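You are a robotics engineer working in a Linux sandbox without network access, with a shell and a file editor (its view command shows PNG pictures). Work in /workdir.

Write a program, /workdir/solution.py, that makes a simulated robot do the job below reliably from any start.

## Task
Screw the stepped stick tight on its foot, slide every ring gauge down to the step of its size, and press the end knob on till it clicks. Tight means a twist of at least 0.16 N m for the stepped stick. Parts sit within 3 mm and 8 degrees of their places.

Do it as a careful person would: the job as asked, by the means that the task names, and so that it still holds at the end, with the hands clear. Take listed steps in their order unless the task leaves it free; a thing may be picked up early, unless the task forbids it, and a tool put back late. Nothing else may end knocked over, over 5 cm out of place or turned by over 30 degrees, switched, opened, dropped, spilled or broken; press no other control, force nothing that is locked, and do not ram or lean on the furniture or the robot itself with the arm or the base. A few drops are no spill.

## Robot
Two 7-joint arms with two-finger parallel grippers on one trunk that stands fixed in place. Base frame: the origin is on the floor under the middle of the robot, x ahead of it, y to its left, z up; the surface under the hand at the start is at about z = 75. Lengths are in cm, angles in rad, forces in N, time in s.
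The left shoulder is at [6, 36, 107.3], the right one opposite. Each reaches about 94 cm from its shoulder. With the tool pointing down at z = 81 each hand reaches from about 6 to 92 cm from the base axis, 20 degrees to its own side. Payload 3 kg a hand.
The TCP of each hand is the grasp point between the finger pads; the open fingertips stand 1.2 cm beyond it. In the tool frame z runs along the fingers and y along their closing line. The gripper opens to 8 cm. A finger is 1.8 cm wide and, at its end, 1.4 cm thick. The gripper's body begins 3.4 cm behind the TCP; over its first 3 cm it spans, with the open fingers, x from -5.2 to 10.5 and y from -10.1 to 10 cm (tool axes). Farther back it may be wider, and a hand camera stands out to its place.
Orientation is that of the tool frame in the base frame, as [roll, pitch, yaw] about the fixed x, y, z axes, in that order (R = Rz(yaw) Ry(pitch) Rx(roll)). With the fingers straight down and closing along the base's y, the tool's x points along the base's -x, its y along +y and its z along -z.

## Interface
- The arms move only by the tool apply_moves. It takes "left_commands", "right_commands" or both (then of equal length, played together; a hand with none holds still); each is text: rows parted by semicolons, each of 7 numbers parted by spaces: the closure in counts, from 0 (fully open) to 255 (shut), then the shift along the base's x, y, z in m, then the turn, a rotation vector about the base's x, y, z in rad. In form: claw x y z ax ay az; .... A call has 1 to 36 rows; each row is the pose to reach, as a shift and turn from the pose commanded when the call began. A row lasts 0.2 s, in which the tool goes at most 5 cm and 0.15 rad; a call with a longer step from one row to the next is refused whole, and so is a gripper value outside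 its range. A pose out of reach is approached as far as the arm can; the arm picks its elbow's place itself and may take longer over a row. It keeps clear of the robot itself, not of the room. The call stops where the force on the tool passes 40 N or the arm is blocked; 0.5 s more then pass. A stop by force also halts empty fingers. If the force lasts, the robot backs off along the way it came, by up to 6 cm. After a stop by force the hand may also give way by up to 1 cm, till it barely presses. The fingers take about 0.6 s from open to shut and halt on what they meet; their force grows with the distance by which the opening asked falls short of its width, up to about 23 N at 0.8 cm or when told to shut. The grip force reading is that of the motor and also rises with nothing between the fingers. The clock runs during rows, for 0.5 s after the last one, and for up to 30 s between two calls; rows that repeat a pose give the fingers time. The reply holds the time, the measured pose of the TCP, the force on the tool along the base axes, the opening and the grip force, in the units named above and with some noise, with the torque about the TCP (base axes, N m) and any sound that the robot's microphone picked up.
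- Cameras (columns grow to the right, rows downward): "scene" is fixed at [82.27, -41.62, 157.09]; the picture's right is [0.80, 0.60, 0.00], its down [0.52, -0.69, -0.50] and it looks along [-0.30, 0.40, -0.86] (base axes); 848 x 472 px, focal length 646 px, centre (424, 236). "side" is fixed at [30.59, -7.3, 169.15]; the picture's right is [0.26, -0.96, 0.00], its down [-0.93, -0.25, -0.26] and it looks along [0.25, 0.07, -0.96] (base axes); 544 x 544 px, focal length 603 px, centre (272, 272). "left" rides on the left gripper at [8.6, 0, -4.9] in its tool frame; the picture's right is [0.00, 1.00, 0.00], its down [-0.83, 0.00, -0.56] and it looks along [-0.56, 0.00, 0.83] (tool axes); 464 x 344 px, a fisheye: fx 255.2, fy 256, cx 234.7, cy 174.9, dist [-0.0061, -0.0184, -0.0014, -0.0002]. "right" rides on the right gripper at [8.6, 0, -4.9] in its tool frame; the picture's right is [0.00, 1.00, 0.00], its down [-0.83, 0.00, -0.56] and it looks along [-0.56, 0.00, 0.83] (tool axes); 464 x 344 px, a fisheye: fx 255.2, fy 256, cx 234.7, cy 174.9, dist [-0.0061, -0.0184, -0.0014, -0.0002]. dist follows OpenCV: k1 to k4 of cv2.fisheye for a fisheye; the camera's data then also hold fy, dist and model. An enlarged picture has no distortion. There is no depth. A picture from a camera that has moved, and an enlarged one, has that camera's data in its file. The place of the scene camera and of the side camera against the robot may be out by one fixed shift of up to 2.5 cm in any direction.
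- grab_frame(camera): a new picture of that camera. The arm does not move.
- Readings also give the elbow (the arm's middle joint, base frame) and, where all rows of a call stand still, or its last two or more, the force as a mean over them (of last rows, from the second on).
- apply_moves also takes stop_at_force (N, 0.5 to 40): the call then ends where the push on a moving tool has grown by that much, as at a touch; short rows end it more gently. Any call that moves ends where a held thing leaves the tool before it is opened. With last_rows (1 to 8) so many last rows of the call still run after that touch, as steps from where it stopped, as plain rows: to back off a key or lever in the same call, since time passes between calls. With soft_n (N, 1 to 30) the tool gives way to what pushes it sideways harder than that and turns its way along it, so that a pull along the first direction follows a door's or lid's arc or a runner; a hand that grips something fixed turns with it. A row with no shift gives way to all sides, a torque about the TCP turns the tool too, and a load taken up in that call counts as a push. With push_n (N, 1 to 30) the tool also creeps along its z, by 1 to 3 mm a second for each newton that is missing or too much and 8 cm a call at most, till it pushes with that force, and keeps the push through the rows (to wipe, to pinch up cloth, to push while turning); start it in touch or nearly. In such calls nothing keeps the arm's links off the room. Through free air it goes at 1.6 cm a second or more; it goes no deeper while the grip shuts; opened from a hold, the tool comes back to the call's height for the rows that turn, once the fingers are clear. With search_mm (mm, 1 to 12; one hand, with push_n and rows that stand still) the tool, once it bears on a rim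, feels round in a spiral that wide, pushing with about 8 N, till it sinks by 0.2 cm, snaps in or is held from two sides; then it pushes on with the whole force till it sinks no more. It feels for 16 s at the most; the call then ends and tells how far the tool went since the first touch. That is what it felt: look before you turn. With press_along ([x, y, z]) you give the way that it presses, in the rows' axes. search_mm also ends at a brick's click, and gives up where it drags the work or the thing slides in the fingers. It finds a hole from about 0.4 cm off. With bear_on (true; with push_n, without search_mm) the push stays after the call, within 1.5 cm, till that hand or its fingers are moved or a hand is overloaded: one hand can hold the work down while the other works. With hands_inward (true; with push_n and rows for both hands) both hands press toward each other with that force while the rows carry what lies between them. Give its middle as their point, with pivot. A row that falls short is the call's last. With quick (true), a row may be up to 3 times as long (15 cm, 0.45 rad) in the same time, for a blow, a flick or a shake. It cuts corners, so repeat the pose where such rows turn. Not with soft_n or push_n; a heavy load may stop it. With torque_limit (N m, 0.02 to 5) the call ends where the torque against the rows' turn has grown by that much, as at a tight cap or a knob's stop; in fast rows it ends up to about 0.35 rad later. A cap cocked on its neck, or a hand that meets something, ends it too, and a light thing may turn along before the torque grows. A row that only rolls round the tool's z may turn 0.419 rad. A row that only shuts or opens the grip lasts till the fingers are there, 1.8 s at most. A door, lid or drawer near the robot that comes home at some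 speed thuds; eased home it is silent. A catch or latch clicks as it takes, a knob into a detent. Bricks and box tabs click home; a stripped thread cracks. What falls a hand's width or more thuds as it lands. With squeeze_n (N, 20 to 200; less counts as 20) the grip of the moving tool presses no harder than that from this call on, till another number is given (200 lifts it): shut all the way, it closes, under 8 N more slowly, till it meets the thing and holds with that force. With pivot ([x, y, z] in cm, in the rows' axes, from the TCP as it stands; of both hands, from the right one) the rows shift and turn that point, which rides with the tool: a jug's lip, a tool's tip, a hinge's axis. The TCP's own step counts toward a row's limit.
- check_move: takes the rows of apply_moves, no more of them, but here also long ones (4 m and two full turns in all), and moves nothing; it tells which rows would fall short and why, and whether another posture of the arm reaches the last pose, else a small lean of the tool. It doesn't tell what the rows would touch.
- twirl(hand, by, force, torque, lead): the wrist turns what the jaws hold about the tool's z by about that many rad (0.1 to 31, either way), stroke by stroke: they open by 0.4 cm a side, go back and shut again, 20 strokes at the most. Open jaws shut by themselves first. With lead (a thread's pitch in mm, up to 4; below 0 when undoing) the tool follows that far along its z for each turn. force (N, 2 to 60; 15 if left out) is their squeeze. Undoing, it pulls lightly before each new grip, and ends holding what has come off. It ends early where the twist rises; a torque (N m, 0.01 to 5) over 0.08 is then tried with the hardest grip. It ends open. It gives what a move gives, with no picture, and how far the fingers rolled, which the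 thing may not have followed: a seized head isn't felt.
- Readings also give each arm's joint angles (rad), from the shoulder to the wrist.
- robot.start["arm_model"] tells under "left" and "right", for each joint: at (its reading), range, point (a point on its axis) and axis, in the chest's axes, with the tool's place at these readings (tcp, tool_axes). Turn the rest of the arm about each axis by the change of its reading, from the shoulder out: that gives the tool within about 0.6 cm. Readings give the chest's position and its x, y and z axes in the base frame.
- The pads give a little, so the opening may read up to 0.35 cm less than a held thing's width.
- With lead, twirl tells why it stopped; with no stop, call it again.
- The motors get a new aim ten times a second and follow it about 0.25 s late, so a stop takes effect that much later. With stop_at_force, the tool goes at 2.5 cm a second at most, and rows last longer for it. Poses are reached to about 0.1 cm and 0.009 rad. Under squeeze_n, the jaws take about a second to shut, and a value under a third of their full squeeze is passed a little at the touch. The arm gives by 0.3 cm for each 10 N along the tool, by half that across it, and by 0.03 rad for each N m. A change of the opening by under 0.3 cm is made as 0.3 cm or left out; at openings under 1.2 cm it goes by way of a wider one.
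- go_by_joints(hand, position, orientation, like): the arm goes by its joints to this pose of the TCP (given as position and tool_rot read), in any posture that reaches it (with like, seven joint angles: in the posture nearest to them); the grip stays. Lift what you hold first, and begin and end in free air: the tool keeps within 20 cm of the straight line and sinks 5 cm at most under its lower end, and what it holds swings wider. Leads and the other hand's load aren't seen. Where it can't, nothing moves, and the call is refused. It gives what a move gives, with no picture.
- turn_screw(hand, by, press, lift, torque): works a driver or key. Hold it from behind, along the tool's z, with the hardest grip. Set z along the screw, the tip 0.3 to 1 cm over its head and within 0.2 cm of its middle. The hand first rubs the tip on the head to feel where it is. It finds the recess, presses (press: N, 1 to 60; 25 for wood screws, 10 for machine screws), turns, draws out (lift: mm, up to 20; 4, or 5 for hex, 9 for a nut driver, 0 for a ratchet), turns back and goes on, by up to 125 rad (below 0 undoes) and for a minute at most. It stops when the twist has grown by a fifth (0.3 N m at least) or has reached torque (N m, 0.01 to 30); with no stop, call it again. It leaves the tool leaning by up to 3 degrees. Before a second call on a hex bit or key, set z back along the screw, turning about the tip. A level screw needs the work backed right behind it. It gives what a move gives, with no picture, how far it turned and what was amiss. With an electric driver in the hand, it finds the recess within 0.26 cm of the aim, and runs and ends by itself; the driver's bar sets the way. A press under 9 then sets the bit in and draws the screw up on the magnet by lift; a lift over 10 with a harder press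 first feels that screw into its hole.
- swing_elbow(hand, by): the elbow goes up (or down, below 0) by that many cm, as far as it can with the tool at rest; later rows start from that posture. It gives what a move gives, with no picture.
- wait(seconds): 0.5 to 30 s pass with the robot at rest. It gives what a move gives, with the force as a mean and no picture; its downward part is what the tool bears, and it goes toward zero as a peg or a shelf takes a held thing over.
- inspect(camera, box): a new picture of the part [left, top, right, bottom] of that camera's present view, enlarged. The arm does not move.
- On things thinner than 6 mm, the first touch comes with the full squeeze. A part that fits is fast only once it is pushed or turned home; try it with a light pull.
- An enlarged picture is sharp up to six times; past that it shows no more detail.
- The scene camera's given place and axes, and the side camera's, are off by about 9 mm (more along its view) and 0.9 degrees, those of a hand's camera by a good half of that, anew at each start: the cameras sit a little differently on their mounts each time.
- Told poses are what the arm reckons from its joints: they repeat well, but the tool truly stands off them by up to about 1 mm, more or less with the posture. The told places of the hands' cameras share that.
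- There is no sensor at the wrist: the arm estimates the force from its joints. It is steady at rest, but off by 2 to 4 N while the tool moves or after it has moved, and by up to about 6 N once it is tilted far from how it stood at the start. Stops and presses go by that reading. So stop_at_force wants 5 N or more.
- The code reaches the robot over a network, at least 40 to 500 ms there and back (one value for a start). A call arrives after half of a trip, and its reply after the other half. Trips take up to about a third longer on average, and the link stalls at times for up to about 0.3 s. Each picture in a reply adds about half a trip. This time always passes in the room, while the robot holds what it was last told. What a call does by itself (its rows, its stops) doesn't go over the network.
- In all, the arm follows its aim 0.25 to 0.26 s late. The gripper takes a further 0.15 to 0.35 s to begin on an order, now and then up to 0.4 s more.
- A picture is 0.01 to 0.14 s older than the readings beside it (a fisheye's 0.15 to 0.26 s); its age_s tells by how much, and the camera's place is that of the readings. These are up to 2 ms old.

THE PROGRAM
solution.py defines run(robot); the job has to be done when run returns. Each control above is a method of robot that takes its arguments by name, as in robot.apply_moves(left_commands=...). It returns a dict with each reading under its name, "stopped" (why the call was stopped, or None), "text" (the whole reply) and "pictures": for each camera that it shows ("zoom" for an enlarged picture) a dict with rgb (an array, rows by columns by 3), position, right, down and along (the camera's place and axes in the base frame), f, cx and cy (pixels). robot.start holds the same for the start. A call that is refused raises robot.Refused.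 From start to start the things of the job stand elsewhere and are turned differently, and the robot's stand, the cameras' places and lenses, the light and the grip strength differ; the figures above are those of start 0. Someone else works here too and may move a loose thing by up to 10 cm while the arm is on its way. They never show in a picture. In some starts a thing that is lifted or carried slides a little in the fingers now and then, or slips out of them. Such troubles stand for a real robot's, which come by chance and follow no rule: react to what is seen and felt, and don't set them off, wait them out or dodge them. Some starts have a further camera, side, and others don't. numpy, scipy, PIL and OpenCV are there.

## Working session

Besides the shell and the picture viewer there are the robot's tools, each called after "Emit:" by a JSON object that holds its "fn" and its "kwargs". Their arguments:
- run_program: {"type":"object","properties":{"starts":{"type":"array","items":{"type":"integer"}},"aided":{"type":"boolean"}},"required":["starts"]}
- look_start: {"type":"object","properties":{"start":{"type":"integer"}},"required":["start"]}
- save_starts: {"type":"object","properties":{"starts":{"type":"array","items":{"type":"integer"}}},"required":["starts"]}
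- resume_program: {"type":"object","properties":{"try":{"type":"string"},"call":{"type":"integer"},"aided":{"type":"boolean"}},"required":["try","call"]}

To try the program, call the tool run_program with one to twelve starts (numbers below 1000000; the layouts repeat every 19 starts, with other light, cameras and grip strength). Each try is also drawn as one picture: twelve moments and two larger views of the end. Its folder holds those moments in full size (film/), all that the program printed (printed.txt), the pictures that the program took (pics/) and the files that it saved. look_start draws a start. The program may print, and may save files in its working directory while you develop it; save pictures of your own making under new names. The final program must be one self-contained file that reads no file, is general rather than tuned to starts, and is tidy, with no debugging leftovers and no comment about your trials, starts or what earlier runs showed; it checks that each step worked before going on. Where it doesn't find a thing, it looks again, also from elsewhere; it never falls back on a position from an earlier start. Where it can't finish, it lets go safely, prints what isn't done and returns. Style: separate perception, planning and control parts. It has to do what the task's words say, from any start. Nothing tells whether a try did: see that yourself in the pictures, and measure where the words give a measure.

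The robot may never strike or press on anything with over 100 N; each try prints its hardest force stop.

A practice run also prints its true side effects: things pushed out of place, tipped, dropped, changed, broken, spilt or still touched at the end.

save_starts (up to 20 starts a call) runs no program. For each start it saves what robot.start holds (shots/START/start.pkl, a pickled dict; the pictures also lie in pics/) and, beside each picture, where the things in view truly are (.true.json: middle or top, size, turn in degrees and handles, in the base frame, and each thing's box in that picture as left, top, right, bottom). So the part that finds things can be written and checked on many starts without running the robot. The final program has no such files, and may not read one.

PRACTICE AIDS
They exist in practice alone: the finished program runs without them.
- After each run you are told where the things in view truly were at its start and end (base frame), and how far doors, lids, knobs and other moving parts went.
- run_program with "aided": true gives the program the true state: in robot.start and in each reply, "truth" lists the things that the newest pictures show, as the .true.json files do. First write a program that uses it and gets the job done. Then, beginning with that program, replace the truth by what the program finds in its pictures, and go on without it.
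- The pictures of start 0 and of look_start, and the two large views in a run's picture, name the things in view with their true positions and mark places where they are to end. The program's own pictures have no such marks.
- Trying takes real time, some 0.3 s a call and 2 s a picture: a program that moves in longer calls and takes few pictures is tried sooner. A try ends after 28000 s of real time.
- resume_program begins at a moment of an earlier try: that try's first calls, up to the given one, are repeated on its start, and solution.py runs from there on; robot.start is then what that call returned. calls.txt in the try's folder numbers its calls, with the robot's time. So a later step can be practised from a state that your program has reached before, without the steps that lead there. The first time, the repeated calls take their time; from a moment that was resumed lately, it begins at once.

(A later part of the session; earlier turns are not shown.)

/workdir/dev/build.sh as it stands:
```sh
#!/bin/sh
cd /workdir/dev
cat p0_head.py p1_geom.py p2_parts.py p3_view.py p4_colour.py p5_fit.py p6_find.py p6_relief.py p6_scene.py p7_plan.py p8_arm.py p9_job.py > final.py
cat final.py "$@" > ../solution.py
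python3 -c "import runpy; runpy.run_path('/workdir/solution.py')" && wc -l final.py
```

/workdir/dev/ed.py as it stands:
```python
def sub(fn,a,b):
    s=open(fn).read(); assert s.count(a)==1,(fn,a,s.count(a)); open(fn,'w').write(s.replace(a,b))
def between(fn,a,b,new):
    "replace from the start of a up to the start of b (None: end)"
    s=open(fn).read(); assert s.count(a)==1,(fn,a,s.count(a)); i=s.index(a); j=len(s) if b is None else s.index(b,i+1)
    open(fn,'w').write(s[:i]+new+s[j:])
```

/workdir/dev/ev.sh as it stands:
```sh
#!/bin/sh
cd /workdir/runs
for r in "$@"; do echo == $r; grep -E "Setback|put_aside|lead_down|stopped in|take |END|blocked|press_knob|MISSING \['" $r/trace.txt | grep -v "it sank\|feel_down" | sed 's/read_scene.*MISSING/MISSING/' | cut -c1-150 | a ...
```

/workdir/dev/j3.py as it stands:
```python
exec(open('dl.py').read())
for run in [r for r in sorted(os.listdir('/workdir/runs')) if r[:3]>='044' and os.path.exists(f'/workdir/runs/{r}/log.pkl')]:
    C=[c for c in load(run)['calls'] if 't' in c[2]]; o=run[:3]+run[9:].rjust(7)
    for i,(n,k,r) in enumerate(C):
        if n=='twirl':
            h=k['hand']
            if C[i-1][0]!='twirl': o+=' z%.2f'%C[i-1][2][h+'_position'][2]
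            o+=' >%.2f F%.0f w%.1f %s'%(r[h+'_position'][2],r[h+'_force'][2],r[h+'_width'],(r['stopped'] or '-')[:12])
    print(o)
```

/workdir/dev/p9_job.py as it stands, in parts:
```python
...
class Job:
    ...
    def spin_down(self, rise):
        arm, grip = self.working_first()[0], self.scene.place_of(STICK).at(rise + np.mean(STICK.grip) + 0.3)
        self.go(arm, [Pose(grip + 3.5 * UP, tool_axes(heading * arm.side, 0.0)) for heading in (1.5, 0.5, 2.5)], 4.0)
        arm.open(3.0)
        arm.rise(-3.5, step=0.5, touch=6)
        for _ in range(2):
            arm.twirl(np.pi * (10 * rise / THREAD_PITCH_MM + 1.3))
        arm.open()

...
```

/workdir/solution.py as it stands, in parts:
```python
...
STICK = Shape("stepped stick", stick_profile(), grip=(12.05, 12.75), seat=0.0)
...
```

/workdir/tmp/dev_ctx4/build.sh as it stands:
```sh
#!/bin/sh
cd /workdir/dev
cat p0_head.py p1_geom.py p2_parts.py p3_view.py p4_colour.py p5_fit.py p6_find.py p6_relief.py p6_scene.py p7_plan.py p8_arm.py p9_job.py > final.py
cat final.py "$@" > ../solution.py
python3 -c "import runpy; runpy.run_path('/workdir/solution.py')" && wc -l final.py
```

```bash
cd /workdir/dev; cat p2_parts.py; cat p8_arm.py
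```

```text
# ======================================================================================================
# What is known of the parts and the gripper
# ======================================================================================================

class Shape:
    """A turned shape, given by its profile as (height, radius) from its lower end.

    bore is the radius of a hole right through, grip the stretch of heights that the pads are to take,
    and seat the height on the stick at which its lower end belongs."""

    def __init__(self, name, profile, bore=0.0, grip=None, seat=None):
        self.name, self.bore, self.grip, self.seat = name, bore, grip, seat
        self.profile = np.array(profile, float)
        self.slabs = np.array([(a[0], b[0], a[1], b[1]) for a, b in zip(profile, profile[1:]) if b[0] > a[0]])
        self.length = self.profile[-1, 0]
        self.radius = self.profile[:, 1].max()
        self.surface = self.points_apart(0.13)
        self.sparse_surface = self.points_apart(0.6)

    def radius_at(self, height):
        return float(np.interp(height, *self.profile.T))

    def height_at(self, radii):
        """How high the shape reaches at these distances from its axis."""
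        heights = np.linspace(self.length, 0, 300)
        reach = np.maximum.accumulate(np.interp(heights, *self.profile.T))
        return np.append(heights, 0.0)[np.searchsorted(reach, radii)]

    def points_apart(self, spacing):
        corners = np.vstack([(0, self.bore), self.profile, (self.length, self.bore)])
        line = np.vstack([np.linspace(a, b, int(np.linalg.norm(b - a) / spacing) + 2)[1:]
                          for a, b in zip(corners, corners[1:])])
        return np.vstack([circle(radius, int(6.3 * radius / spacing) + 3) + UP * z for z, radius in line])


def circle(radius, count):
    angle = np.linspace(0, 2 * np.pi, count, endpoint=False)
    return radius * np.stack([np.cos(angle), np.sin(angle), 0 * angle], axis=1)


TABLE = 75.0
COLLAR, STEP, STEP_COUNT, RING_HEIGHT = 1.8, 1.6, 7, 0.9
BOSS_TOP, STUD_TOP, THREAD_PITCH_MM = 1.6, 2.7, 1.25
BOARD_TOP, PEG_RADIUS = 1.0, 0.45
LEAFLET_TOP, LEAFLET_SLOPE = 27.0, 1.38

# The two wooden boards: their sides, the top of their pegs, and where pegs may stand whichever way round they lie.
BOARDS = [((16, 16), 1.6, [(x, y) for x in (-5.5, 0, 5.5) for y in (-5.5, 0, 5.5) if x or y]
           + [(-2.75, 0), (2.75, 0), (0, -2.75), (0, 2.75)]),
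          ((8, 14), 2.0, [(0, -3.5), (0, 3.5)])]


def stick_profile():
    profile = [(0, 1.62), (0.08, 1.7), (COLLAR - 0.08, 1.7), (COLLAR, 1.62), (COLLAR, 1.165)]
    for k in range(STEP_COUNT):
        top, radius = COLLAR + STEP * (k + 1), 1.165 - 0.1 * k
        profile += [(top - 0.1, radius), (top, radius - 0.1)]
    return profile + [(13.0, 0.35), (13.8, 0.35), (13.9, 0.25)]


FOOT = Shape("foot", [(0, 4.8), (0.65, 4.8), (0.8, 4.65), (0.8, 2.1), (BOSS_TOP - 0.1, 2.1), (BOSS_TOP, 2.0),
                      (BOSS_TOP, 0.4), (STUD_TOP, 0.4)])
STICK = Shape("stepped stick", stick_profile(), grip=(12.05, 12.75), seat=0.0)
STICK_BALANCE = (3.9, 4.9)
KNOB = Shape("end knob", [(0, 0.95), (1.45, 0.95), (1.57, 0.92), (1.68, 0.82), (1.77, 0.67), (1.84, 0.48), (1.9, 0.1)],
             grip=(0.8, 1.45), seat=13.05)
KNOB_GROOVE = 0.9
RINGS = [Shape(f"{colour} ring gauge", [(0, 1.47 - 0.1 * k), (RING_HEIGHT, 1.47 - 0.1 * k)], bore=1.2 - 0.1 * k,
               grip=(0.0, RING_HEIGHT), seat=COLLAR + STEP * k)
         for k, colour in enumerate(["blue", "orange", "green", "purple", "yellow", "red", "teal"])]
LOOSE = [STICK, *RINGS, KNOB]


def hull_points(sections, spacing):
    """Points on the skin of a body whose sections are rectangles (z, x from, x to, y from, y to)."""
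    sections = np.array(sections, float)
    layers = np.vstack([np.linspace(a, b, int(np.abs(b - a).max() / spacing) + 2)
                        for a, b in zip(sections, sections[1:])])
    points = []
    for k, (z, x0, x1, y0, y1) in enumerate(layers):
        xs, ys = (np.linspace(a, b, 2 * int(abs(b - a) / spacing / 2 + 0.9) + 1) for a, b in ((x0, x1), (y0, y1)))
        points += [(x, y, z) for x in xs for y in ys if k == 0 or x in (x0, x1) or y in (y0, y1)]
    return np.unique(np.array(points), axis=0)


HAND_BODY = np.vstack([
    hull_points([(-3.4, -1.3, 1.3, -10, 10), (-4.7, -1.9, 1.9, -10, 10), (-8, -2.6, 2.6, -10, 10),
                 (-10, -3.1, 3.1, -10, 10), (-15.5, -3.1, 3.1, -9.2, 9.2)], 1.0),           # housing and handle
    hull_points([(-3.8, -5.2, -2.8, -1.8, 1.8), (-7.6, -5.2, -2.8, -1.8, 1.8)], 0.7),       # box at its back
    hull_points([(-3.3, 8.6, 9.3, -1.5, 1.5), (-5.3, 6.8, 10.6, -1.5, 1.5), (-7.3, 8, 8.8, -1.5, 1.5)], 0.7),
    hull_points([(-6.5, 7.4, 8.6, -0.6, 0.6), (-10.2, 2.0, 3.2, -0.6, 0.6)], 0.6),          # camera and its stalk
    *(circle(5.5, 30) - UP * depth for depth in np.arange(11.0, 28.0, 1.5))])               # wrist

# The radii of balls around the forearm: evenly spaced from the elbow to the wrist, then one on the wrist's inner side.
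FOREARM, BESIDE_WRIST = np.array([10.5, 8.5, 7.0, 6.0, 6.0, 6.0, 6.0, 5.5, 5.5, 5.5]), 8.0


@functools.lru_cache(maxsize=None)
def finger_points(opening, shut_to=None):
    """Points on both fingers at an opening, and on the way they go when they shut to a narrower one."""
    inner, outer = (shut_to or opening) / 2, opening / 2
    one = hull_points([(1.2, -0.7, 0.7, inner, outer + 1.4), (1.0, -0.9, 0.9, inner, outer + 1.4),
                       (-0.6, -0.9, 0.9, inner, outer + 1.5), (-2.0, -1.0, 1.0, inner + 1.0, outer + 2.6),
                       (-3.4, -1.0, 1.0, inner + 1.0, outer + 2.6)], 0.45)
    return np.vstack([one, one * (1, -1, 1)])


def on_pads(points):
    """Which points (tool frame) lie well within the pads, seen along the closing line."""
    x, z = np.abs(points[..., 0]), np.abs(points[..., 2] - 0.3)
    return (x < 0.78) & (z < 0.78) & (x + z < 1.4)


# ======================================================================================================
# Control
# ======================================================================================================

class Setback(Exception):
    """A step did not come out as planned."""


class Arm:
    """One arm with its gripper and camera. Its poses are in the frame that both arms share."""

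    FULL_OPENING = 8.0
    MOST_ROWS = 36
    SMALLEST_BOX = 78

    def __init__(self, robot, hand):
        start = robot.start
        self.robot, self.hand, self.readings = robot, hand, start
        self.side = 1 if hand == "left" else -1
        self.parking = Pose(np.array([42.0, 36.0 * self.side, 118.0]), tool_axes(np.pi, 0.0))
        self.mount = Mount()
        self.kinematics = Kinematics(start["arm_model"][hand], start["chest position"], start["chest axes"])
        self.lens = start["pictures"][hand]
        camera = camera_pose(self.lens)
        self.camera = Pose(self.pose.to_local(camera.p), self.pose.R.T @ camera.R)
        self.opening, self.load = self.FULL_OPENING, None
        self.shut = self.parked = self.heard_click = False

    def reading(self, name):
        return np.array(self.readings[f"{self.hand}_{name}"], float)

    @property
    def pose(self):
        axes = Rotation.from_euler("xyz", self.reading("tool_rot")).as_matrix()
        return Pose(self.reading("position") + self.mount.offset, axes)

    @property
    def joints(self):
        return self.reading("joint angles")

    @property
    def width(self):
        return float(self.reading("width"))

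    def call(self, control, **arguments):
        try:
            reply = getattr(self.robot, control)(**arguments)
        except self.robot.Refused as refusal:
            raise Setback(f"{control} was refused: {refusal}") from None
        self.heard_click |= any(line.startswith("heard") and ("snap" in line or "click" in line)
                                for line in reply["text"].splitlines())
        return reply

    def rows(self, path):
        """The rows for a path, as the argument of a move."""
        now, closure = self.pose, 255 if self.shut else round(255 * (1 - self.opening / self.FULL_OPENING))
        rows, last = [], np.zeros(3)
        for pose in path:
            short = turn_vector(pose.R @ now.R.T)
            last = min(short, short - 2 * np.pi * unit(short), key=lambda vector: np.linalg.norm(vector - last))
            rows.append([*(pose.p - now.p) / 100, *last])
        return {f"{self.hand}_commands": ";".join(f"{closure} " + " ".join(f"{v:.5f}" for v in row) for row in rows)}

    def can_follow(self, path):
        """Whether the robot itself finds that the arm reaches the poses of a path."""
        stride = -(-len(path) // self.MOST_ROWS)
        return "fall short" not in self.call("check_move", **self.rows(path[::-1][::stride][::-1]))["text"]

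    def follow(self, path, touch=None):
        """Go along a path. With a touch (N), stop at such a push; tells whether that happened."""
        options = {"stop_at_force": touch} if touch else {}
        path, self.parked = list(path), False
        while path:
            now = self.pose
            leg = list(itertools.takewhile(lambda pose: np.linalg.norm(turn_vector(pose.R @ now.R.T)) < 2.8,
                                           path[:self.MOST_ROWS - 1]))
            path = path[len(leg):]
            self.readings = self.call("apply_moves", **self.rows(leg + leg[-1:]), **options)
            stopped = self.readings["stopped"]
            if stopped and touch and "the force on the tool" in stopped:
                return True
            if stopped:
                raise Setback(f"the {self.hand} arm was stopped: {stopped}")
            if np.linalg.norm(self.pose.p - leg[-1].p) > 1.2:
                raise Setback(f"the {self.hand} arm fell short")
        return False

    def go_straight(self, goal, step=3.0, touch=None):
        return self.follow(poses_between(self.pose, goal, step=step), touch)

    def rise(self, height, step=3.0, touch=None):
        """Go straight up, or down if the height is below zero."""
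        return self.go_straight(self.pose.shifted(height * UP), step, touch)

    def ease_to(self, goal):
        """Go straight to a pose close by things, the last bit slowly. Tells whether the hand got there."""
        near = goal.shifted(0.6 * unit(self.pose.p - goal.p))
        path = poses_between(self.pose, near, step=0.4) + poses_between(near, goal, step=0.12)
        return not self.follow(path, touch=7) or self.pose.p[2] < goal.p[2] + 0.3

    def feel_down(self, force):
        """Go down till the load bears on something, feel around for its hole, and push it home."""
        self.readings = self.call("apply_moves", **self.rows([self.pose] * 2), push_n=force, search_mm=5,
                                  press_along=[0, 0, -1])

    def press_down(self, force):
        """From a touch, push straight down with a force, and come up again. The arm springs back on that way."""
        self.readings = self.call("apply_moves", **self.rows([self.pose] * 10), push_n=force, press_along=[0, 0, -1])
        way_up = poses_between(self.pose, self.pose.shifted(7.0 * UP), step=1.0)
        self.readings = self.call("apply_moves", **self.rows(way_up + way_up[-1:]))

    def set_fingers(self, shut):
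        self.shut = shut
        self.readings = self.call("apply_moves", **self.rows([self.pose] * 3))

    def open(self, opening=None):
        """Let go, and open as wide as asked or as the fingers were before they shut."""
        self.opening, self.load = opening or self.opening, None
        self.set_fingers(shut=False)

    def grip(self, least, most):
        """Shut the fingers on something whose width should lie between two bounds."""
        self.set_fingers(shut=True)
        if not least < self.width < most:
            raise Setback(f"the fingers shut to {self.width:.1f} cm instead of {least:.1f} to {most:.1f} cm")

    def take_posture(self, joints):
        """Change to another posture with the tool at the same pose."""
        if np.abs(joints - self.joints).max() > 0.08:
            self.readings = self.call("go_by_joints", hand=self.hand, position=self.reading("position").tolist(),
                                      orientation=self.reading("tool_rot").tolist(), like=joints.tolist())
            if self.readings["stopped"] or np.abs(joints - self.joints).max() > 0.2:
                raise Setback(f"the {self.hand} arm did not take the posture asked")

    def rest(self):
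        self.readings = self.call("wait", seconds=0.5)

    def twirl(self, angle):
        self.readings = self.call("twirl", hand=self.hand, by=angle, force=20, torque=0.22, lead=THREAD_PITCH_MM)

    def picture_of(self, point, radius):
        """An enlarged picture of a ball of this radius about a point."""
        pose, lens = self.pose.shifted(-self.mount.offset), self.lens
        local = self.mount.correct(Pose(pose.to_world(self.camera.p), pose.R @ self.camera.R)).to_local(point)
        size = np.array(lens["rgb"].shape[1::-1])
        half = np.clip(lens["f"] * np.arctan2(radius, np.linalg.norm(local)), self.SMALLEST_BOX / 2, size.min() / 2)
        centre = (lens["cx"], lens["cy"]) + lens["f"] * angle_between(local, UP) * unit(local[:2])
        centre = np.clip(centre, half, size - half)
        box = np.clip(np.round([centre - half, centre + half]), 0, size).astype(int).ravel().tolist()
        zoom = self.call("inspect", camera=self.hand, box=box)["pictures"]["zoom"]
        return View(zoom["rgb"], camera_pose(zoom), zoom["f"], (zoom["cx"], zoom["cy"]), self.mount)
```

```bash
cd /workdir/dev; python3 - <<'E'
from ed import *
sub('p9_job.py','rise + np.mean(STICK.grip) + 0.3)','rise + np.mean(STICK.grip) + 0.5)')
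E
./build.sh wrap.py; md5sum ../solution.py
```

```text
2327 final.py
f9a8b1fc5bfcdcbb01142dceea67b663  ../solution.py
```

Emit:
{"fn": "run_program", "kwargs": {"starts": [266008,266005]}}

```text
start 266008: the program ran to its end; ended at 804 s after 367 calls; force stops 0; side effects: none; picture: runs/065_start266008/film.png
truly, at the start (base frame, cm): blue ring gauge middle [73.1, -27.4, 75.4], turned 6.0 degrees; orange ring gauge middle [76.0, 0.3, 75.4], turned -138.0 degrees; green ring gauge middle [54.0, -3.2, 75.4], turned -10.0 degrees; purple ring gauge middle [48.9, -27.2, 75.4], turned 62.0 degrees; yellow ring gauge middle [51.5, -9.4, 75.4], turned -133.0 degrees; red ring gauge middle [61.5, -31.3, 75.4], turned -23.0 degrees; teal ring gauge middle [73.4, 14.9, 75.4], turned -24.0 degrees; stepped stick middle [60.3, 16.0, 76.2], turned 49.0 degrees; end knob middle [49.9, 8.9, 76.9], turned 40.0 degrees; gauge board middle [63.5, -15.5, 75.8], turned -90.0 degrees; stick board middle [54.9, 9.5, 76.0], turned -119.0 degrees; crucible carriage middle [55.0, 38.0, 75.9], turned -93.0 degrees; crucible middle [64.6, 38.3, 76.8], turned -80.0 degrees; gauge leaflet middle [89.8, 8.5, 88.3], turned -88.0 degrees; plaster flask middle [64.5, 47.0, 78.3], turned -90.0 degrees; flask cradle middle [55.0, 46.5, 76.3], turned -86.0 degrees
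truly, at the end (base frame, cm): blue ring gauge middle [65.5, 1.5, 78.9], turned -44.0 degrees; orange ring gauge middle [65.5, 1.5, 80.4], turned -78.0 degrees; green ring gauge middle [65.5, 1.5, 82.0], turned 9.0 degrees; purple ring gauge middle [65.5, 1.5, 83.6], turned 31.0 degrees; yellow ring gauge middle [65.5, 1.5, 85.2], turned -102.0 degrees; red ring gauge middle [65.5, 1.5, 86.8], turned -53.0 degrees; teal ring gauge middle [65.5, 1.5, 88.4], turned 16.0 degrees; stepped stick middle [65.5, 1.5, 83.6], turned -70.0 degrees; end knob middle [65.5, 1.5, 90.6], turned 20.0 degrees; crucible carriage middle [55.0, 38.0, 75.9], turned -93.0 degrees
Done: the stick is tight, and the rings and the knob are on.

start 266005: the program ran to its end; ended at 830 s after 404 calls; force stops 0; side effects: none; picture: runs/065_start266005/film.png
truly, at the start (base frame, cm): blue ring gauge middle [57.1, 2.7, 75.4], turned -17.0 degrees; orange ring gauge middle [72.5, -40.6, 75.4], turned 87.0 degrees; green ring gauge middle [63.7, 0.9, 75.4], turned -71.0 degrees; purple ring gauge middle [52.2, -16.5, 76.0], turned 53.0 degrees; yellow ring gauge middle [75.1, -4.2, 75.4], turned -142.0 degrees; red ring gauge middle [75.2, -14.4, 75.4], turned -32.0 degrees; teal ring gauge middle [56.9, -9.3, 75.4], turned -115.0 degrees; stepped stick middle [53.5, 17.0, 76.7], turned -44.0 degrees; end knob middle [69.2, -1.7, 75.9], turned -115.0 degrees; gauge board middle [60.4, -24.8, 75.8], turned -89.0 degrees; crucible carriage middle [55.0, 28.0, 75.9], turned -93.0 degrees; crucible middle [64.6, 28.3, 76.8], turned -80.0 degrees; flask cradle middle [55.0, 36.5, 76.3], turned -86.0 degrees; stick board middle [61.3, 10.8, 76.0], turned -84.0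 degrees; plaster flask middle [64.5, 37.0, 78.3], turned -90.0 degrees; flask chock middle [64.5, 37.0, 76.2], turned -90.0 degrees
truly, at the end (base frame, cm): blue ring gauge middle [65.5, -8.5, 78.9], turned -97.0 degrees; orange ring gauge middle [65.5, -8.5, 80.4], turned 35.0 degrees; green ring gauge middle [65.5, -8.5, 82.0], turned -92.0 degrees; purple ring gauge middle [65.5, -8.5, 83.6], turned 159.0 degrees; yellow ring gauge middle [65.5, -8.5, 85.2], turned -142.0 degrees; red ring gauge middle [65.5, -8.5, 86.8], turned -24.0 degrees; teal ring gauge middle [65.5, -8.5, 88.4], turned -96.0 degrees; stepped stick middle [65.5, -8.5, 83.6], turned -11.0 degrees; end knob middle [65.5, -8.5, 90.6], turned -115.0 degrees; flask cradle middle [55.0, 36.5, 76.3], turned -86.0 degrees
Setback: the right arm was stopped: stopped in row 18 (right hand): the held thing left the tool; the commande
Done: the stick is tight, and the rings and the knob are on.
```

```bash
cd /workdir/dev; python3 j3.py 2>&1 | tail -2; ./ev.sh 065_start266005 | cut -c1-220 | tail -30
```

```text
065 266005 z89.99 >89.77 F1 w1.9 - >89.62 F1 w1.9 -
065 266008 z90.01 >89.52 F-2 w1.9 - >89.36 F-1 w1.9 the twist at
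== 065_start266005
  545 #243     apply_moves stopped in row 18 (right hand): the held thing left the tool; the commanded pose is now the measured one []
Setback: the right arm was stopped: stopped in row 18 (right hand): the held thing left the tool; the commanded pose is now the measured one.
  629 #303    take right h80 t32 c1.7 w2.25 z76.52
  830 #404 END pics 116 cpu 78 elbow ymax 39 ymin -48 zmin 113
```

View /workdir/runs/065_start266005/film.png

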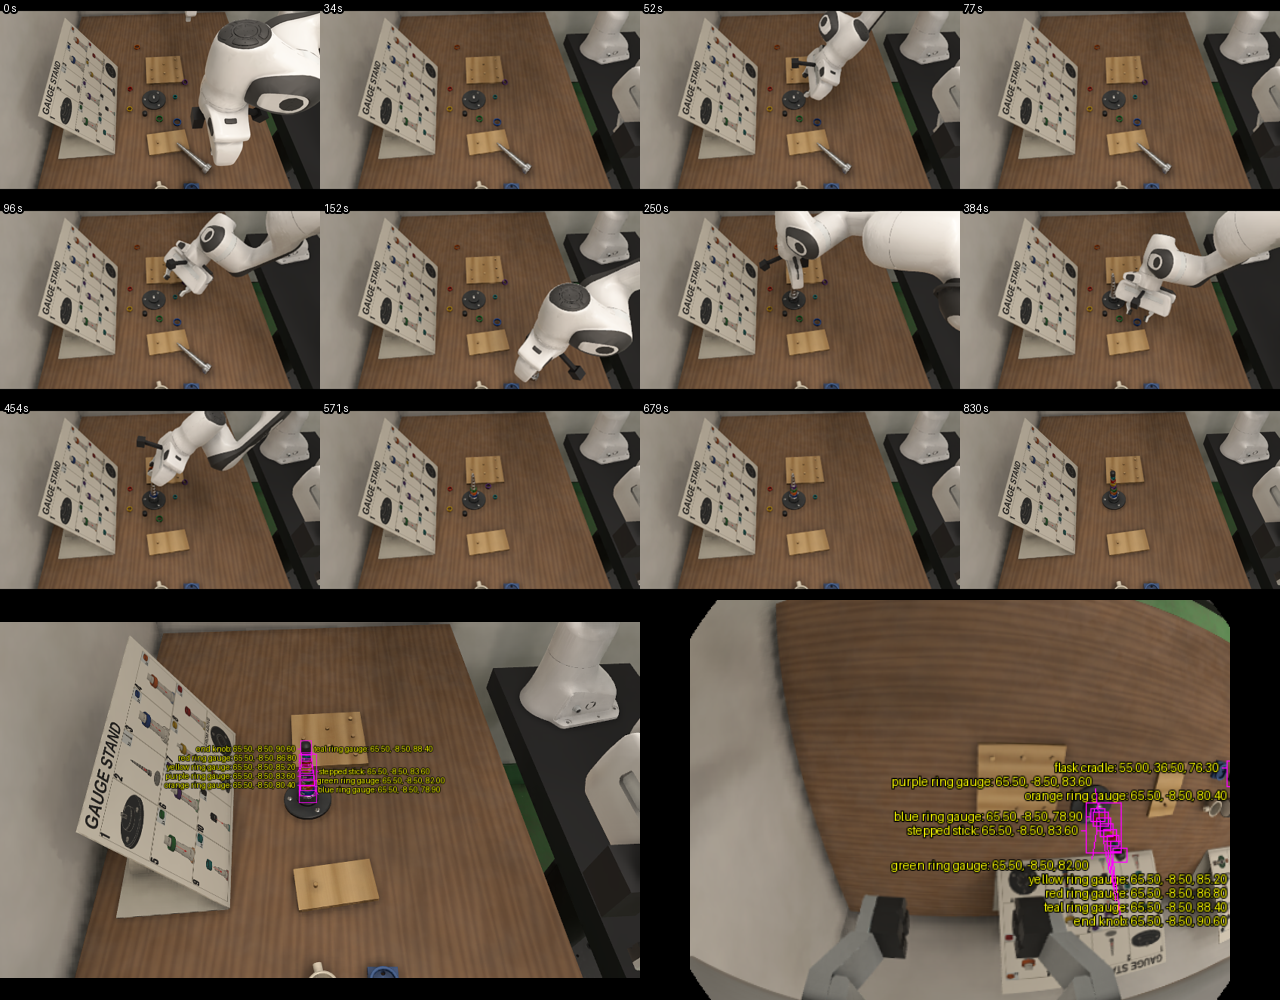

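```bash
cd /workdir/dev; ./build.sh; cp ../solution.py candidate_C.py; md5sum ../solution.py; diff candidate_B.py candidate_C.py
```

```text
2327 final.py
1a5c70736de286674820bbdfb9be51f0  ../solution.py
2166c2166
<         arm, grip = self.working_first()[0], self.scene.place_of(STICK).at(rise + np.mean(STICK.grip) + 0.3)
---
>         arm, grip = self.working_first()[0], self.scene.place_of(STICK).at(rise + np.mean(STICK.grip) + 0.5)
```

Emit:
{"fn": "run_program", "kwargs": {"starts": [532000,532001,532002,532003]}}

```text
start 532000: the program ran to its end; ended at 1072 s after 559 calls; force stops 0; side effects: none; picture: runs/066_start532000/film.png
truly, at the start (base frame, cm): blue ring gauge middle [50.5, -13.8, 75.4], turned -95.0 degrees; orange ring gauge middle [49.8, 3.5, 75.4], turned -21.0 degrees; green ring gauge middle [73.9, -21.5, 75.4], turned -85.0 degrees; purple ring gauge middle [59.6, 3.8, 75.4], turned -52.0 degrees; yellow ring gauge middle [74.7, -12.7, 75.4], turned 111.0 degrees; red ring gauge middle [67.7, 1.1, 76.0], turned -16.0 degrees; teal ring gauge middle [57.2, -5.3, 75.4], turned 13.0 degrees; stepped stick middle [67.3, 21.9, 76.6], turned 115.0 degrees; end knob middle [72.0, 8.5, 75.9], turned 79.0 degrees; gauge board middle [63.5, -20.5, 75.8], turned -90.0 degrees; stick board middle [60.7, 15.8, 76.0], turned -90.0 degrees; crucible middle [64.6, 33.3, 76.8], turned -80.0 degrees; gauge leaflet middle [87.9, -4.7, 88.3], turned -89.0 degrees; crucible carriage middle [55.0, 33.0, 75.9], turned -93.0 degrees; plaster flask middle [64.5, 42.0, 78.3], turned -90.0 degrees; flask chock middle [64.5, 42.0, 76.2], turned -90.0 degrees
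truly, at the end (base frame, cm): blue ring gauge middle [65.5, -3.5, 78.9], turned -74.0 degrees; orange ring gauge middle [65.5, -3.5, 80.4], turned -52.0 degrees; green ring gauge middle [65.5, -3.5, 82.0], turned -56.0 degrees; purple ring gauge middle [65.5, -3.5, 83.6], turned -82.0 degrees; yellow ring gauge middle [65.5, -3.5, 85.2], turned 164.0 degrees; red ring gauge middle [65.5, -3.5, 86.8], turned 4.0 degrees; teal ring gauge middle [65.5, -3.5, 88.4], turned 54.0 degrees; stepped stick middle [65.5, -3.5, 83.6], turned 9.0 degrees; end knob middle [65.5, -3.5, 90.6], turned -63.0 degrees; flask cradle middle [55.0, 41.5, 76.3], turned -86.0 degrees; crucible carriage middle [55.0, 33.0, 75.9], turned -93.0 degrees
Setback: the right arm was stopped: stopped in row 4 (right hand): the held thing left the tool; the commanded pose is now the measured one.
Setback: the left arm was stopped: stopped in row 27 (left hand): the held thing left the tool; the commanded pose is now the measured one.
Setback: the end knob is not where it was.
Done: the stick is tight, and the rings and the knob are on.

start 532001: the program ran to its end; ended at 805 s after 371 calls; force stops 0; side effects: none; picture: runs/066_start532001/film.png
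truly, at the start (base frame, cm): blue ring gauge middle [69.0, 5.2, 76.4], turned -167.0 degrees; orange ring gauge middle [49.8, 16.7, 75.4], turned -151.0 degrees; green ring gauge middle [76.4, 19.2, 75.4], turned -10.0 degrees; purple ring gauge middle [76.3, -9.0, 75.4], turned -153.0 degrees; yellow ring gauge middle [79.6, -19.8, 75.4], turned -141.0 degrees; red ring gauge middle [77.4, 13.6, 75.4], turned 155.0 degrees; teal ring gauge middle [65.2, -25.5, 75.4], turned -172.0 degrees; stepped stick middle [62.1, 12.2, 76.2], turned -85.0 degrees; end knob middle [50.2, 29.9, 75.9], turned 27.0 degrees; stick board middle [63.5, 23.5, 76.0], turned -90.0 degrees; crucible middle [64.6, 43.3, 76.8], turned -80.0 degrees; crucible carriage middle [55.0, 43.0, 75.9], turned -93.0 degrees; plaster flask middle [64.5, 52.0, 78.3], turned -90.0 degrees; gauge board middle [63.5, -10.5, 75.8], turned -90.0 degrees; flask cradle middle [55.0, 51.5, 76.3], turned -86.0 degrees; flask chock middle [64.5, 52.0, 76.2], turned -90.0 degrees
truly, at the end (base frame, cm): blue ring gauge middle [65.5, 6.5, 78.9], turned -176.0 degrees; orange ring gauge middle [65.5, 6.5, 80.4], turned -71.0 degrees; green ring gauge middle [65.5, 6.5, 82.0], turned -20.0 degrees; purple ring gauge middle [65.5, 6.5, 83.6], turned -113.0 degrees; yellow ring gauge middle [65.5, 6.5, 85.2], turned -111.0 degrees; red ring gauge middle [65.5, 6.5, 86.8], turned 136.0 degrees; teal ring gauge middle [65.5, 6.5, 88.4], turned 148.0 degrees; stepped stick middle [65.5, 6.5, 83.6], turned -30.0 degrees; end knob middle [65.5, 6.5, 90.6], turned 7.0 degrees; crucible carriage middle [55.0, 43.0, 75.9], turned -93.0 degrees
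Done: the stick is tight, and the rings and the knob are on.

start 532002: the program ran to its end; ended at 859 s after 351 calls; force stops 0; side effects: none; picture: runs/066_start532002/film.png
truly, at the start (base frame, cm): blue ring gauge middle [48.9, 3.9, 75.4], turned -106.0 degrees; orange ring gauge middle [63.9, -21.1, 76.4], turned 163.0 degrees; green ring gauge middle [58.3, -31.8, 75.4], turned -121.0 degrees; purple ring gauge middle [70.2, -12.3, 75.4], turned 136.0 degrees; yellow ring gauge middle [70.7, -19.9, 75.4], turned 144.0 degrees; red ring gauge middle [38.9, -13.5, 75.4], turned -41.0 degrees; teal ring gauge middle [69.7, 7.3, 75.4], turned 27.0 degrees; stepped stick middle [72.0, 3.5, 76.2], turned 97.0 degrees; end knob middle [65.9, 3.7, 75.9], turned -160.0 degrees; stick board middle [58.5, 13.5, 76.0], turned -90.0 degrees; gauge board middle [57.3, -17.3, 75.8], turned -80.0 degrees; crucible carriage middle [50.0, 33.0, 75.9], turned -93.0 degrees; crucible middle [59.6, 33.3, 76.8], turned -80.0 degrees; plaster flask middle [59.5, 42.0, 78.3], turned -90.0 degrees; flask cradle middle [50.0, 41.5, 76.3], turned -86.0 degrees; flask chock middle [59.5, 42.0, 76.2], turned -90.0 degrees
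truly, at the end (base frame, cm): blue ring gauge middle [60.5, -3.5, 78.9], turned -125.0 degrees; orange ring gauge middle [60.5, -3.5, 80.4], turned 94.0 degrees; green ring gauge middle [60.5, -3.5, 82.0], turned 179.0 degrees; purple ring gauge middle [60.5, -3.5, 83.6], turned 77.0 degrees; yellow ring gauge middle [60.5, -3.5, 85.2], turned 95.0 degrees; red ring gauge middle [60.5, -3.5, 86.8], turned 18.0 degrees; teal ring gauge middle [60.5, -3.5, 88.4], turned 79.0 degrees; stepped stick middle [60.5, -3.5, 83.6], turned 151.0 degrees; end knob middle [60.5, -3.5, 90.6], turned -178.0 degrees; flask cradle middle [50.0, 41.5, 76.3], turned -86.0 degrees; crucible carriage middle [50.0, 33.0, 75.9], turned -93.0 degrees; plaster flask middle [59.5, 42.0, 78.3], turned -90.0 degrees; crucible middle [59.6, 33.3, 76.8], turned -80.0 degrees
Done: the stick is tight, and the rings and the knob are on.

start 532003: the program ran to its end; ended at 817 s after 379 calls; force stops 0; side effects: none; picture: runs/066_start532003/film.png
truly, at the start (base frame, cm): blue ring gauge middle [65.6, 1.0, 76.0], turned -89.0 degrees; orange ring gauge middle [50.6, 6.8, 75.4], turned 139.0 degrees; green ring gauge middle [74.0, -10.3, 75.4], turned 50.0 degrees; purple ring gauge middle [70.8, -23.0, 75.4], turned -9.0 degrees; yellow ring gauge middle [45.8, -22.4, 75.4], turned -166.0 degrees; red ring gauge middle [62.3, -14.6, 76.4], turned -27.0 degrees; teal ring gauge middle [44.6, -4.5, 75.4], turned -148.0 degrees; stepped stick middle [69.2, 14.0, 76.7], turned -29.0 degrees; end knob middle [72.9, 2.6, 75.9], turned 128.0 degrees; stick board middle [60.3, 18.3, 76.0], turned -94.0 degrees; gauge leaflet middle [88.1, 9.6, 88.3], turned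 -91.0 degrees; crucible middle [64.6, 43.3, 76.8], turned -80.0 degrees; gauge board middle [63.5, -10.5, 75.8], turned -90.0 degrees; crucible carriage middle [55.0, 43.0, 75.9], turned -93.0 degrees; plaster flask middle [64.5, 52.0, 78.3], turned -90.0 degrees; flask chock middle [64.5, 52.0, 76.2], turned -90.0 degrees
truly, at the end (base frame, cm): blue ring gauge middle [65.5, 6.5, 78.9], turned -64.0 degrees; orange ring gauge middle [65.5, 6.5, 80.4], turned 129.0 degrees; green ring gauge middle [65.5, 6.5, 82.0], turned 92.0 degrees; purple ring gauge middle [65.5, 6.5, 83.6], turned -38.0 degrees; yellow ring gauge middle [65.5, 6.5, 85.2], turned 115.0 degrees; red ring gauge middle [65.5, 6.5, 86.8], turned -86.0 degrees; teal ring gauge middle [65.5, 6.5, 88.4], turned -118.0 degrees; stepped stick middle [65.5, 6.5, 83.6], turned -30.0 degrees; end knob middle [65.5, 6.5, 90.6], turned -89.0 degrees; crucible carriage middle [55.0, 43.0, 75.9], turned -93.0 degrees
Done: the stick is tight, and the rings and the knob are on.
```

Emit:
{"fn": "run_program", "kwargs": {"starts": [532004,532006,532007,532009]}}

```text
start 532004: the program ran to its end; ended at 1019 s after 479 calls; force stops 0; side effects: none; picture: runs/067_start532004/film.png
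truly, at the start (base frame, cm): blue ring gauge middle [76.5, -25.4, 75.4], turned -108.0 degrees; orange ring gauge middle [72.9, 3.2, 75.4], turned -57.0 degrees; green ring gauge middle [56.3, -3.9, 75.4], turned -48.0 degrees; purple ring gauge middle [42.5, -16.4, 75.4], turned 128.0 degrees; yellow ring gauge middle [75.8, 12.6, 75.4], turned -158.0 degrees; red ring gauge middle [74.7, -6.8, 75.4], turned -106.0 degrees; teal ring gauge middle [76.5, -1.4, 75.4], turned 79.0 degrees; stepped stick middle [53.0, 5.0, 76.2], turned 111.0 degrees; end knob middle [59.0, 21.8, 75.9], turned -175.0 degrees; stick board middle [64.3, 14.2, 76.0], turned -87.0 degrees; crucible middle [64.6, 33.3, 76.8], turned -80.0 degrees; gauge board middle [63.5, -20.5, 75.8], turned -90.0 degrees; crucible carriage middle [55.0, 33.0, 75.9], turned -93.0 degrees; plaster flask middle [64.5, 42.0, 78.3], turned -90.0 degrees; flask chock middle [64.5, 42.0, 76.2], turned -90.0 degrees; flask cradle middle [55.0, 41.5, 76.3], turned -86.0 degrees
truly, at the end (base frame, cm): blue ring gauge middle [65.5, -3.5, 78.9], turned -75.0 degrees; orange ring gauge middle [65.5, -3.5, 80.4], turned 12.0 degrees; green ring gauge middle [65.5, -3.5, 82.0], turned -39.0 degrees; purple ring gauge middle [65.5, -3.5, 83.6], turned -170.0 degrees; yellow ring gauge middle [65.5, -3.5, 85.2], turned 162.0 degrees; red ring gauge middle [65.5, -3.5, 86.8], turned -107.0 degrees; teal ring gauge middle [65.5, -3.5, 88.4], turned 87.0 degrees; stepped stick middle [65.5, -3.5, 83.6], turned 43.0 degrees; end knob middle [65.5, -3.5, 90.6], turned -87.0 degrees; flask cradle middle [55.0, 41.5, 76.3], turned -86.0 degrees; crucible carriage middle [55.0, 33.0, 75.9], turned -93.0 degrees
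Setback: the left arm was stopped: stopped in row 7 (left hand): the held thing left the tool; the commanded pose is now the measured one.
Setback: the blue ring gauge is not where it was.
Done: the stick is tight, and the rings and the knob are on.

start 532006: the program ran to its end; ended at 906 s after 449 calls; force stops 0; side effects: none; picture: runs/067_start532006/film.png
truly, at the start (base frame, cm): blue ring gauge middle [58.3, 6.8, 75.4], turned -35.0 degrees; orange ring gauge middle [58.3, 13.4, 75.4], turned -80.0 degrees; green ring gauge middle [77.3, 14.8, 75.4], turned -111.0 degrees; purple ring gauge middle [49.6, 4.7, 75.4], turned 177.0 degrees; yellow ring gauge middle [65.3, -1.0, 75.4], turned -29.0 degrees; red ring gauge middle [69.6, -5.4, 75.9], turned 2.0 degrees; teal ring gauge middle [63.4, 12.9, 75.4], turned -29.0 degrees; stepped stick middle [57.6, 30.3, 76.6], turned -77.0 degrees; end knob middle [63.8, 32.9, 75.9], turned -40.0 degrees; gauge board middle [71.3, -14.6, 75.8], turned -91.0 degrees; stick board middle [65.5, 23.2, 76.0], turned -79.0 degrees; crucible carriage middle [60.0, 43.0, 75.9], turned -93.0 degrees; crucible middle [69.6, 43.3, 76.8], turned -80.0 degrees; plaster flask middle [69.5, 52.0, 78.3], turned -90.0 degrees; flask cradle middle [60.0, 51.5, 76.3], turned -86.0 degrees; flask chock middle [69.5, 52.0, 76.2], turned -90.0 degrees
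truly, at the end (base frame, cm): blue ring gauge middle [70.5, 6.5, 78.9], turned -55.0 degrees; orange ring gauge middle [70.5, 6.5, 80.4], turned -13.0 degrees; green ring gauge middle [70.5, 6.5, 82.0], turned -42.0 degrees; purple ring gauge middle [70.5, 6.5, 83.6], turned 153.0 degrees; yellow ring gauge middle [70.5, 6.5, 85.2], turned 18.0 degrees; red ring gauge middle [70.5, 6.5, 86.8], turned 119.0 degrees; teal ring gauge middle [70.5, 6.5, 88.4], turned -74.0 degrees; stepped stick middle [70.5, 6.5, 83.6], turned -154.0 degrees; end knob middle [70.5, 6.5, 90.6], turned 36.0 degrees
Setback: the left arm was stopped: stopped in row 19 (left hand): the held thing left the tool; the commanded pose is now the measured one.
Done: the stick is tight, and the rings and the knob are on.

start 532007: the program ran to its end; ended at 782 s after 361 calls; force stops 0; side effects: none; picture: runs/067_start532007/film.png
truly, at the start (base frame, cm): blue ring gauge middle [71.7, 12.6, 75.4], turned 51.0 degrees; orange ring gauge middle [48.4, 0.7, 75.4], turned 58.0 degrees; green ring gauge middle [52.2, 13.1, 75.4], turned 25.0 degrees; purple ring gauge middle [73.2, -6.9, 76.1], turned -59.0 degrees; yellow ring gauge middle [57.4, 14.8, 75.4], turned -48.0 degrees; red ring gauge middle [56.5, 1.6, 75.4], turned 24.0 degrees; teal ring gauge middle [57.1, -16.0, 76.4], turned 95.0 degrees; stepped stick middle [68.2, 28.4, 76.7], turned 151.0 degrees; end knob middle [75.1, 0.1, 75.9], turned 75.0 degrees; crucible carriage middle [55.0, 43.0, 75.9], turned -93.0 degrees; stick board middle [64.1, 23.5, 76.0], turned -96.0 degrees; gauge board middle [64.4, -10.9, 75.8], turned -92.0 degrees; crucible middle [64.6, 43.3, 76.8], turned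 -80.0 degrees; flask cradle middle [55.0, 51.5, 76.3], turned -86.0 degrees; plaster flask middle [64.5, 52.0, 78.3], turned -90.0 degrees; flask chock middle [64.5, 52.0, 76.2], turned -90.0 degrees
truly, at the end (base frame, cm): blue ring gauge middle [65.5, 6.5, 78.9], turned 142.0 degrees; orange ring gauge middle [65.5, 6.5, 80.4], turned 58.0 degrees; green ring gauge middle [65.5, 6.5, 82.0], turned -6.0 degrees; purple ring gauge middle [65.5, 6.5, 83.6], turned -68.0 degrees; yellow ring gauge middle [65.5, 6.5, 85.2], turned 21.0 degrees; red ring gauge middle [65.5, 6.5, 86.8], turned 14.0 degrees; teal ring gauge middle [65.5, 6.5, 88.4], turned -34.0 degrees; stepped stick middle [65.5, 6.5, 83.6], turned -8.0 degrees; end knob middle [65.5, 6.5, 90.6], turned -174.0 degrees; crucible carriage middle [55.0, 43.0, 75.9], turned -93.0 degrees
Done: the stick is tight, and the rings and the knob are on.

start 532009: the program ran to its end; ended at 796 s after 368 calls; force stops 0; side effects: none; picture: runs/067_start532009/film.png
truly, at the start (base frame, cm): blue ring gauge middle [57.8, 10.9, 75.4], turned 10.0 degrees; orange ring gauge middle [46.7, 14.9, 75.4], turned 23.0 degrees; green ring gauge middle [62.6, -13.3, 76.4], turned 179.0 degrees; purple ring gauge middle [47.0, -12.6, 75.4], turned -149.0 degrees; yellow ring gauge middle [75.1, 9.9, 75.4], turned 127.0 degrees; red ring gauge middle [69.7, 6.1, 76.4], turned 162.0 degrees; teal ring gauge middle [73.7, -13.2, 76.4], turned 113.0 degrees; stepped stick middle [68.1, 30.3, 76.7], turned 102.0 degrees; end knob middle [46.0, 2.0, 75.9], turned 0.0 degrees; stick board middle [68.6, 24.4, 76.0], turned -70.0 degrees; gauge board middle [68.8, -10.5, 75.8], turned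 -98.0 degrees; crucible carriage middle [55.0, 43.0, 75.9], turned -93.0 degrees; crucible middle [64.6, 43.3, 76.8], turned -80.0 degrees; flask cradle middle [55.0, 51.5, 76.3], turned -86.0 degrees
truly, at the end (base frame, cm): blue ring gauge middle [65.5, 6.5, 78.9], turned -3.0 degrees; orange ring gauge middle [65.5, 6.5, 80.4], turned 13.0 degrees; green ring gauge middle [65.5, 6.5, 82.0], turned 128.0 degrees; purple ring gauge middle [65.5, 6.5, 83.6], turned -111.0 degrees; yellow ring gauge middle [65.5, 6.5, 85.2], turned 127.0 degrees; red ring gauge middle [65.5, 6.5, 86.8], turned -169.0 degrees; teal ring gauge middle [65.5, 6.5, 88.4], turned -172.0 degrees; stepped stick middle [65.5, 6.5, 83.6], turned 151.0 degrees; end knob middle [65.5, 6.5, 90.6], turned 2.0 degrees; crucible carriage middle [55.0, 43.0, 75.9], turned -93.0 degrees
Done: the stick is tight, and the rings and the knob are on.
```

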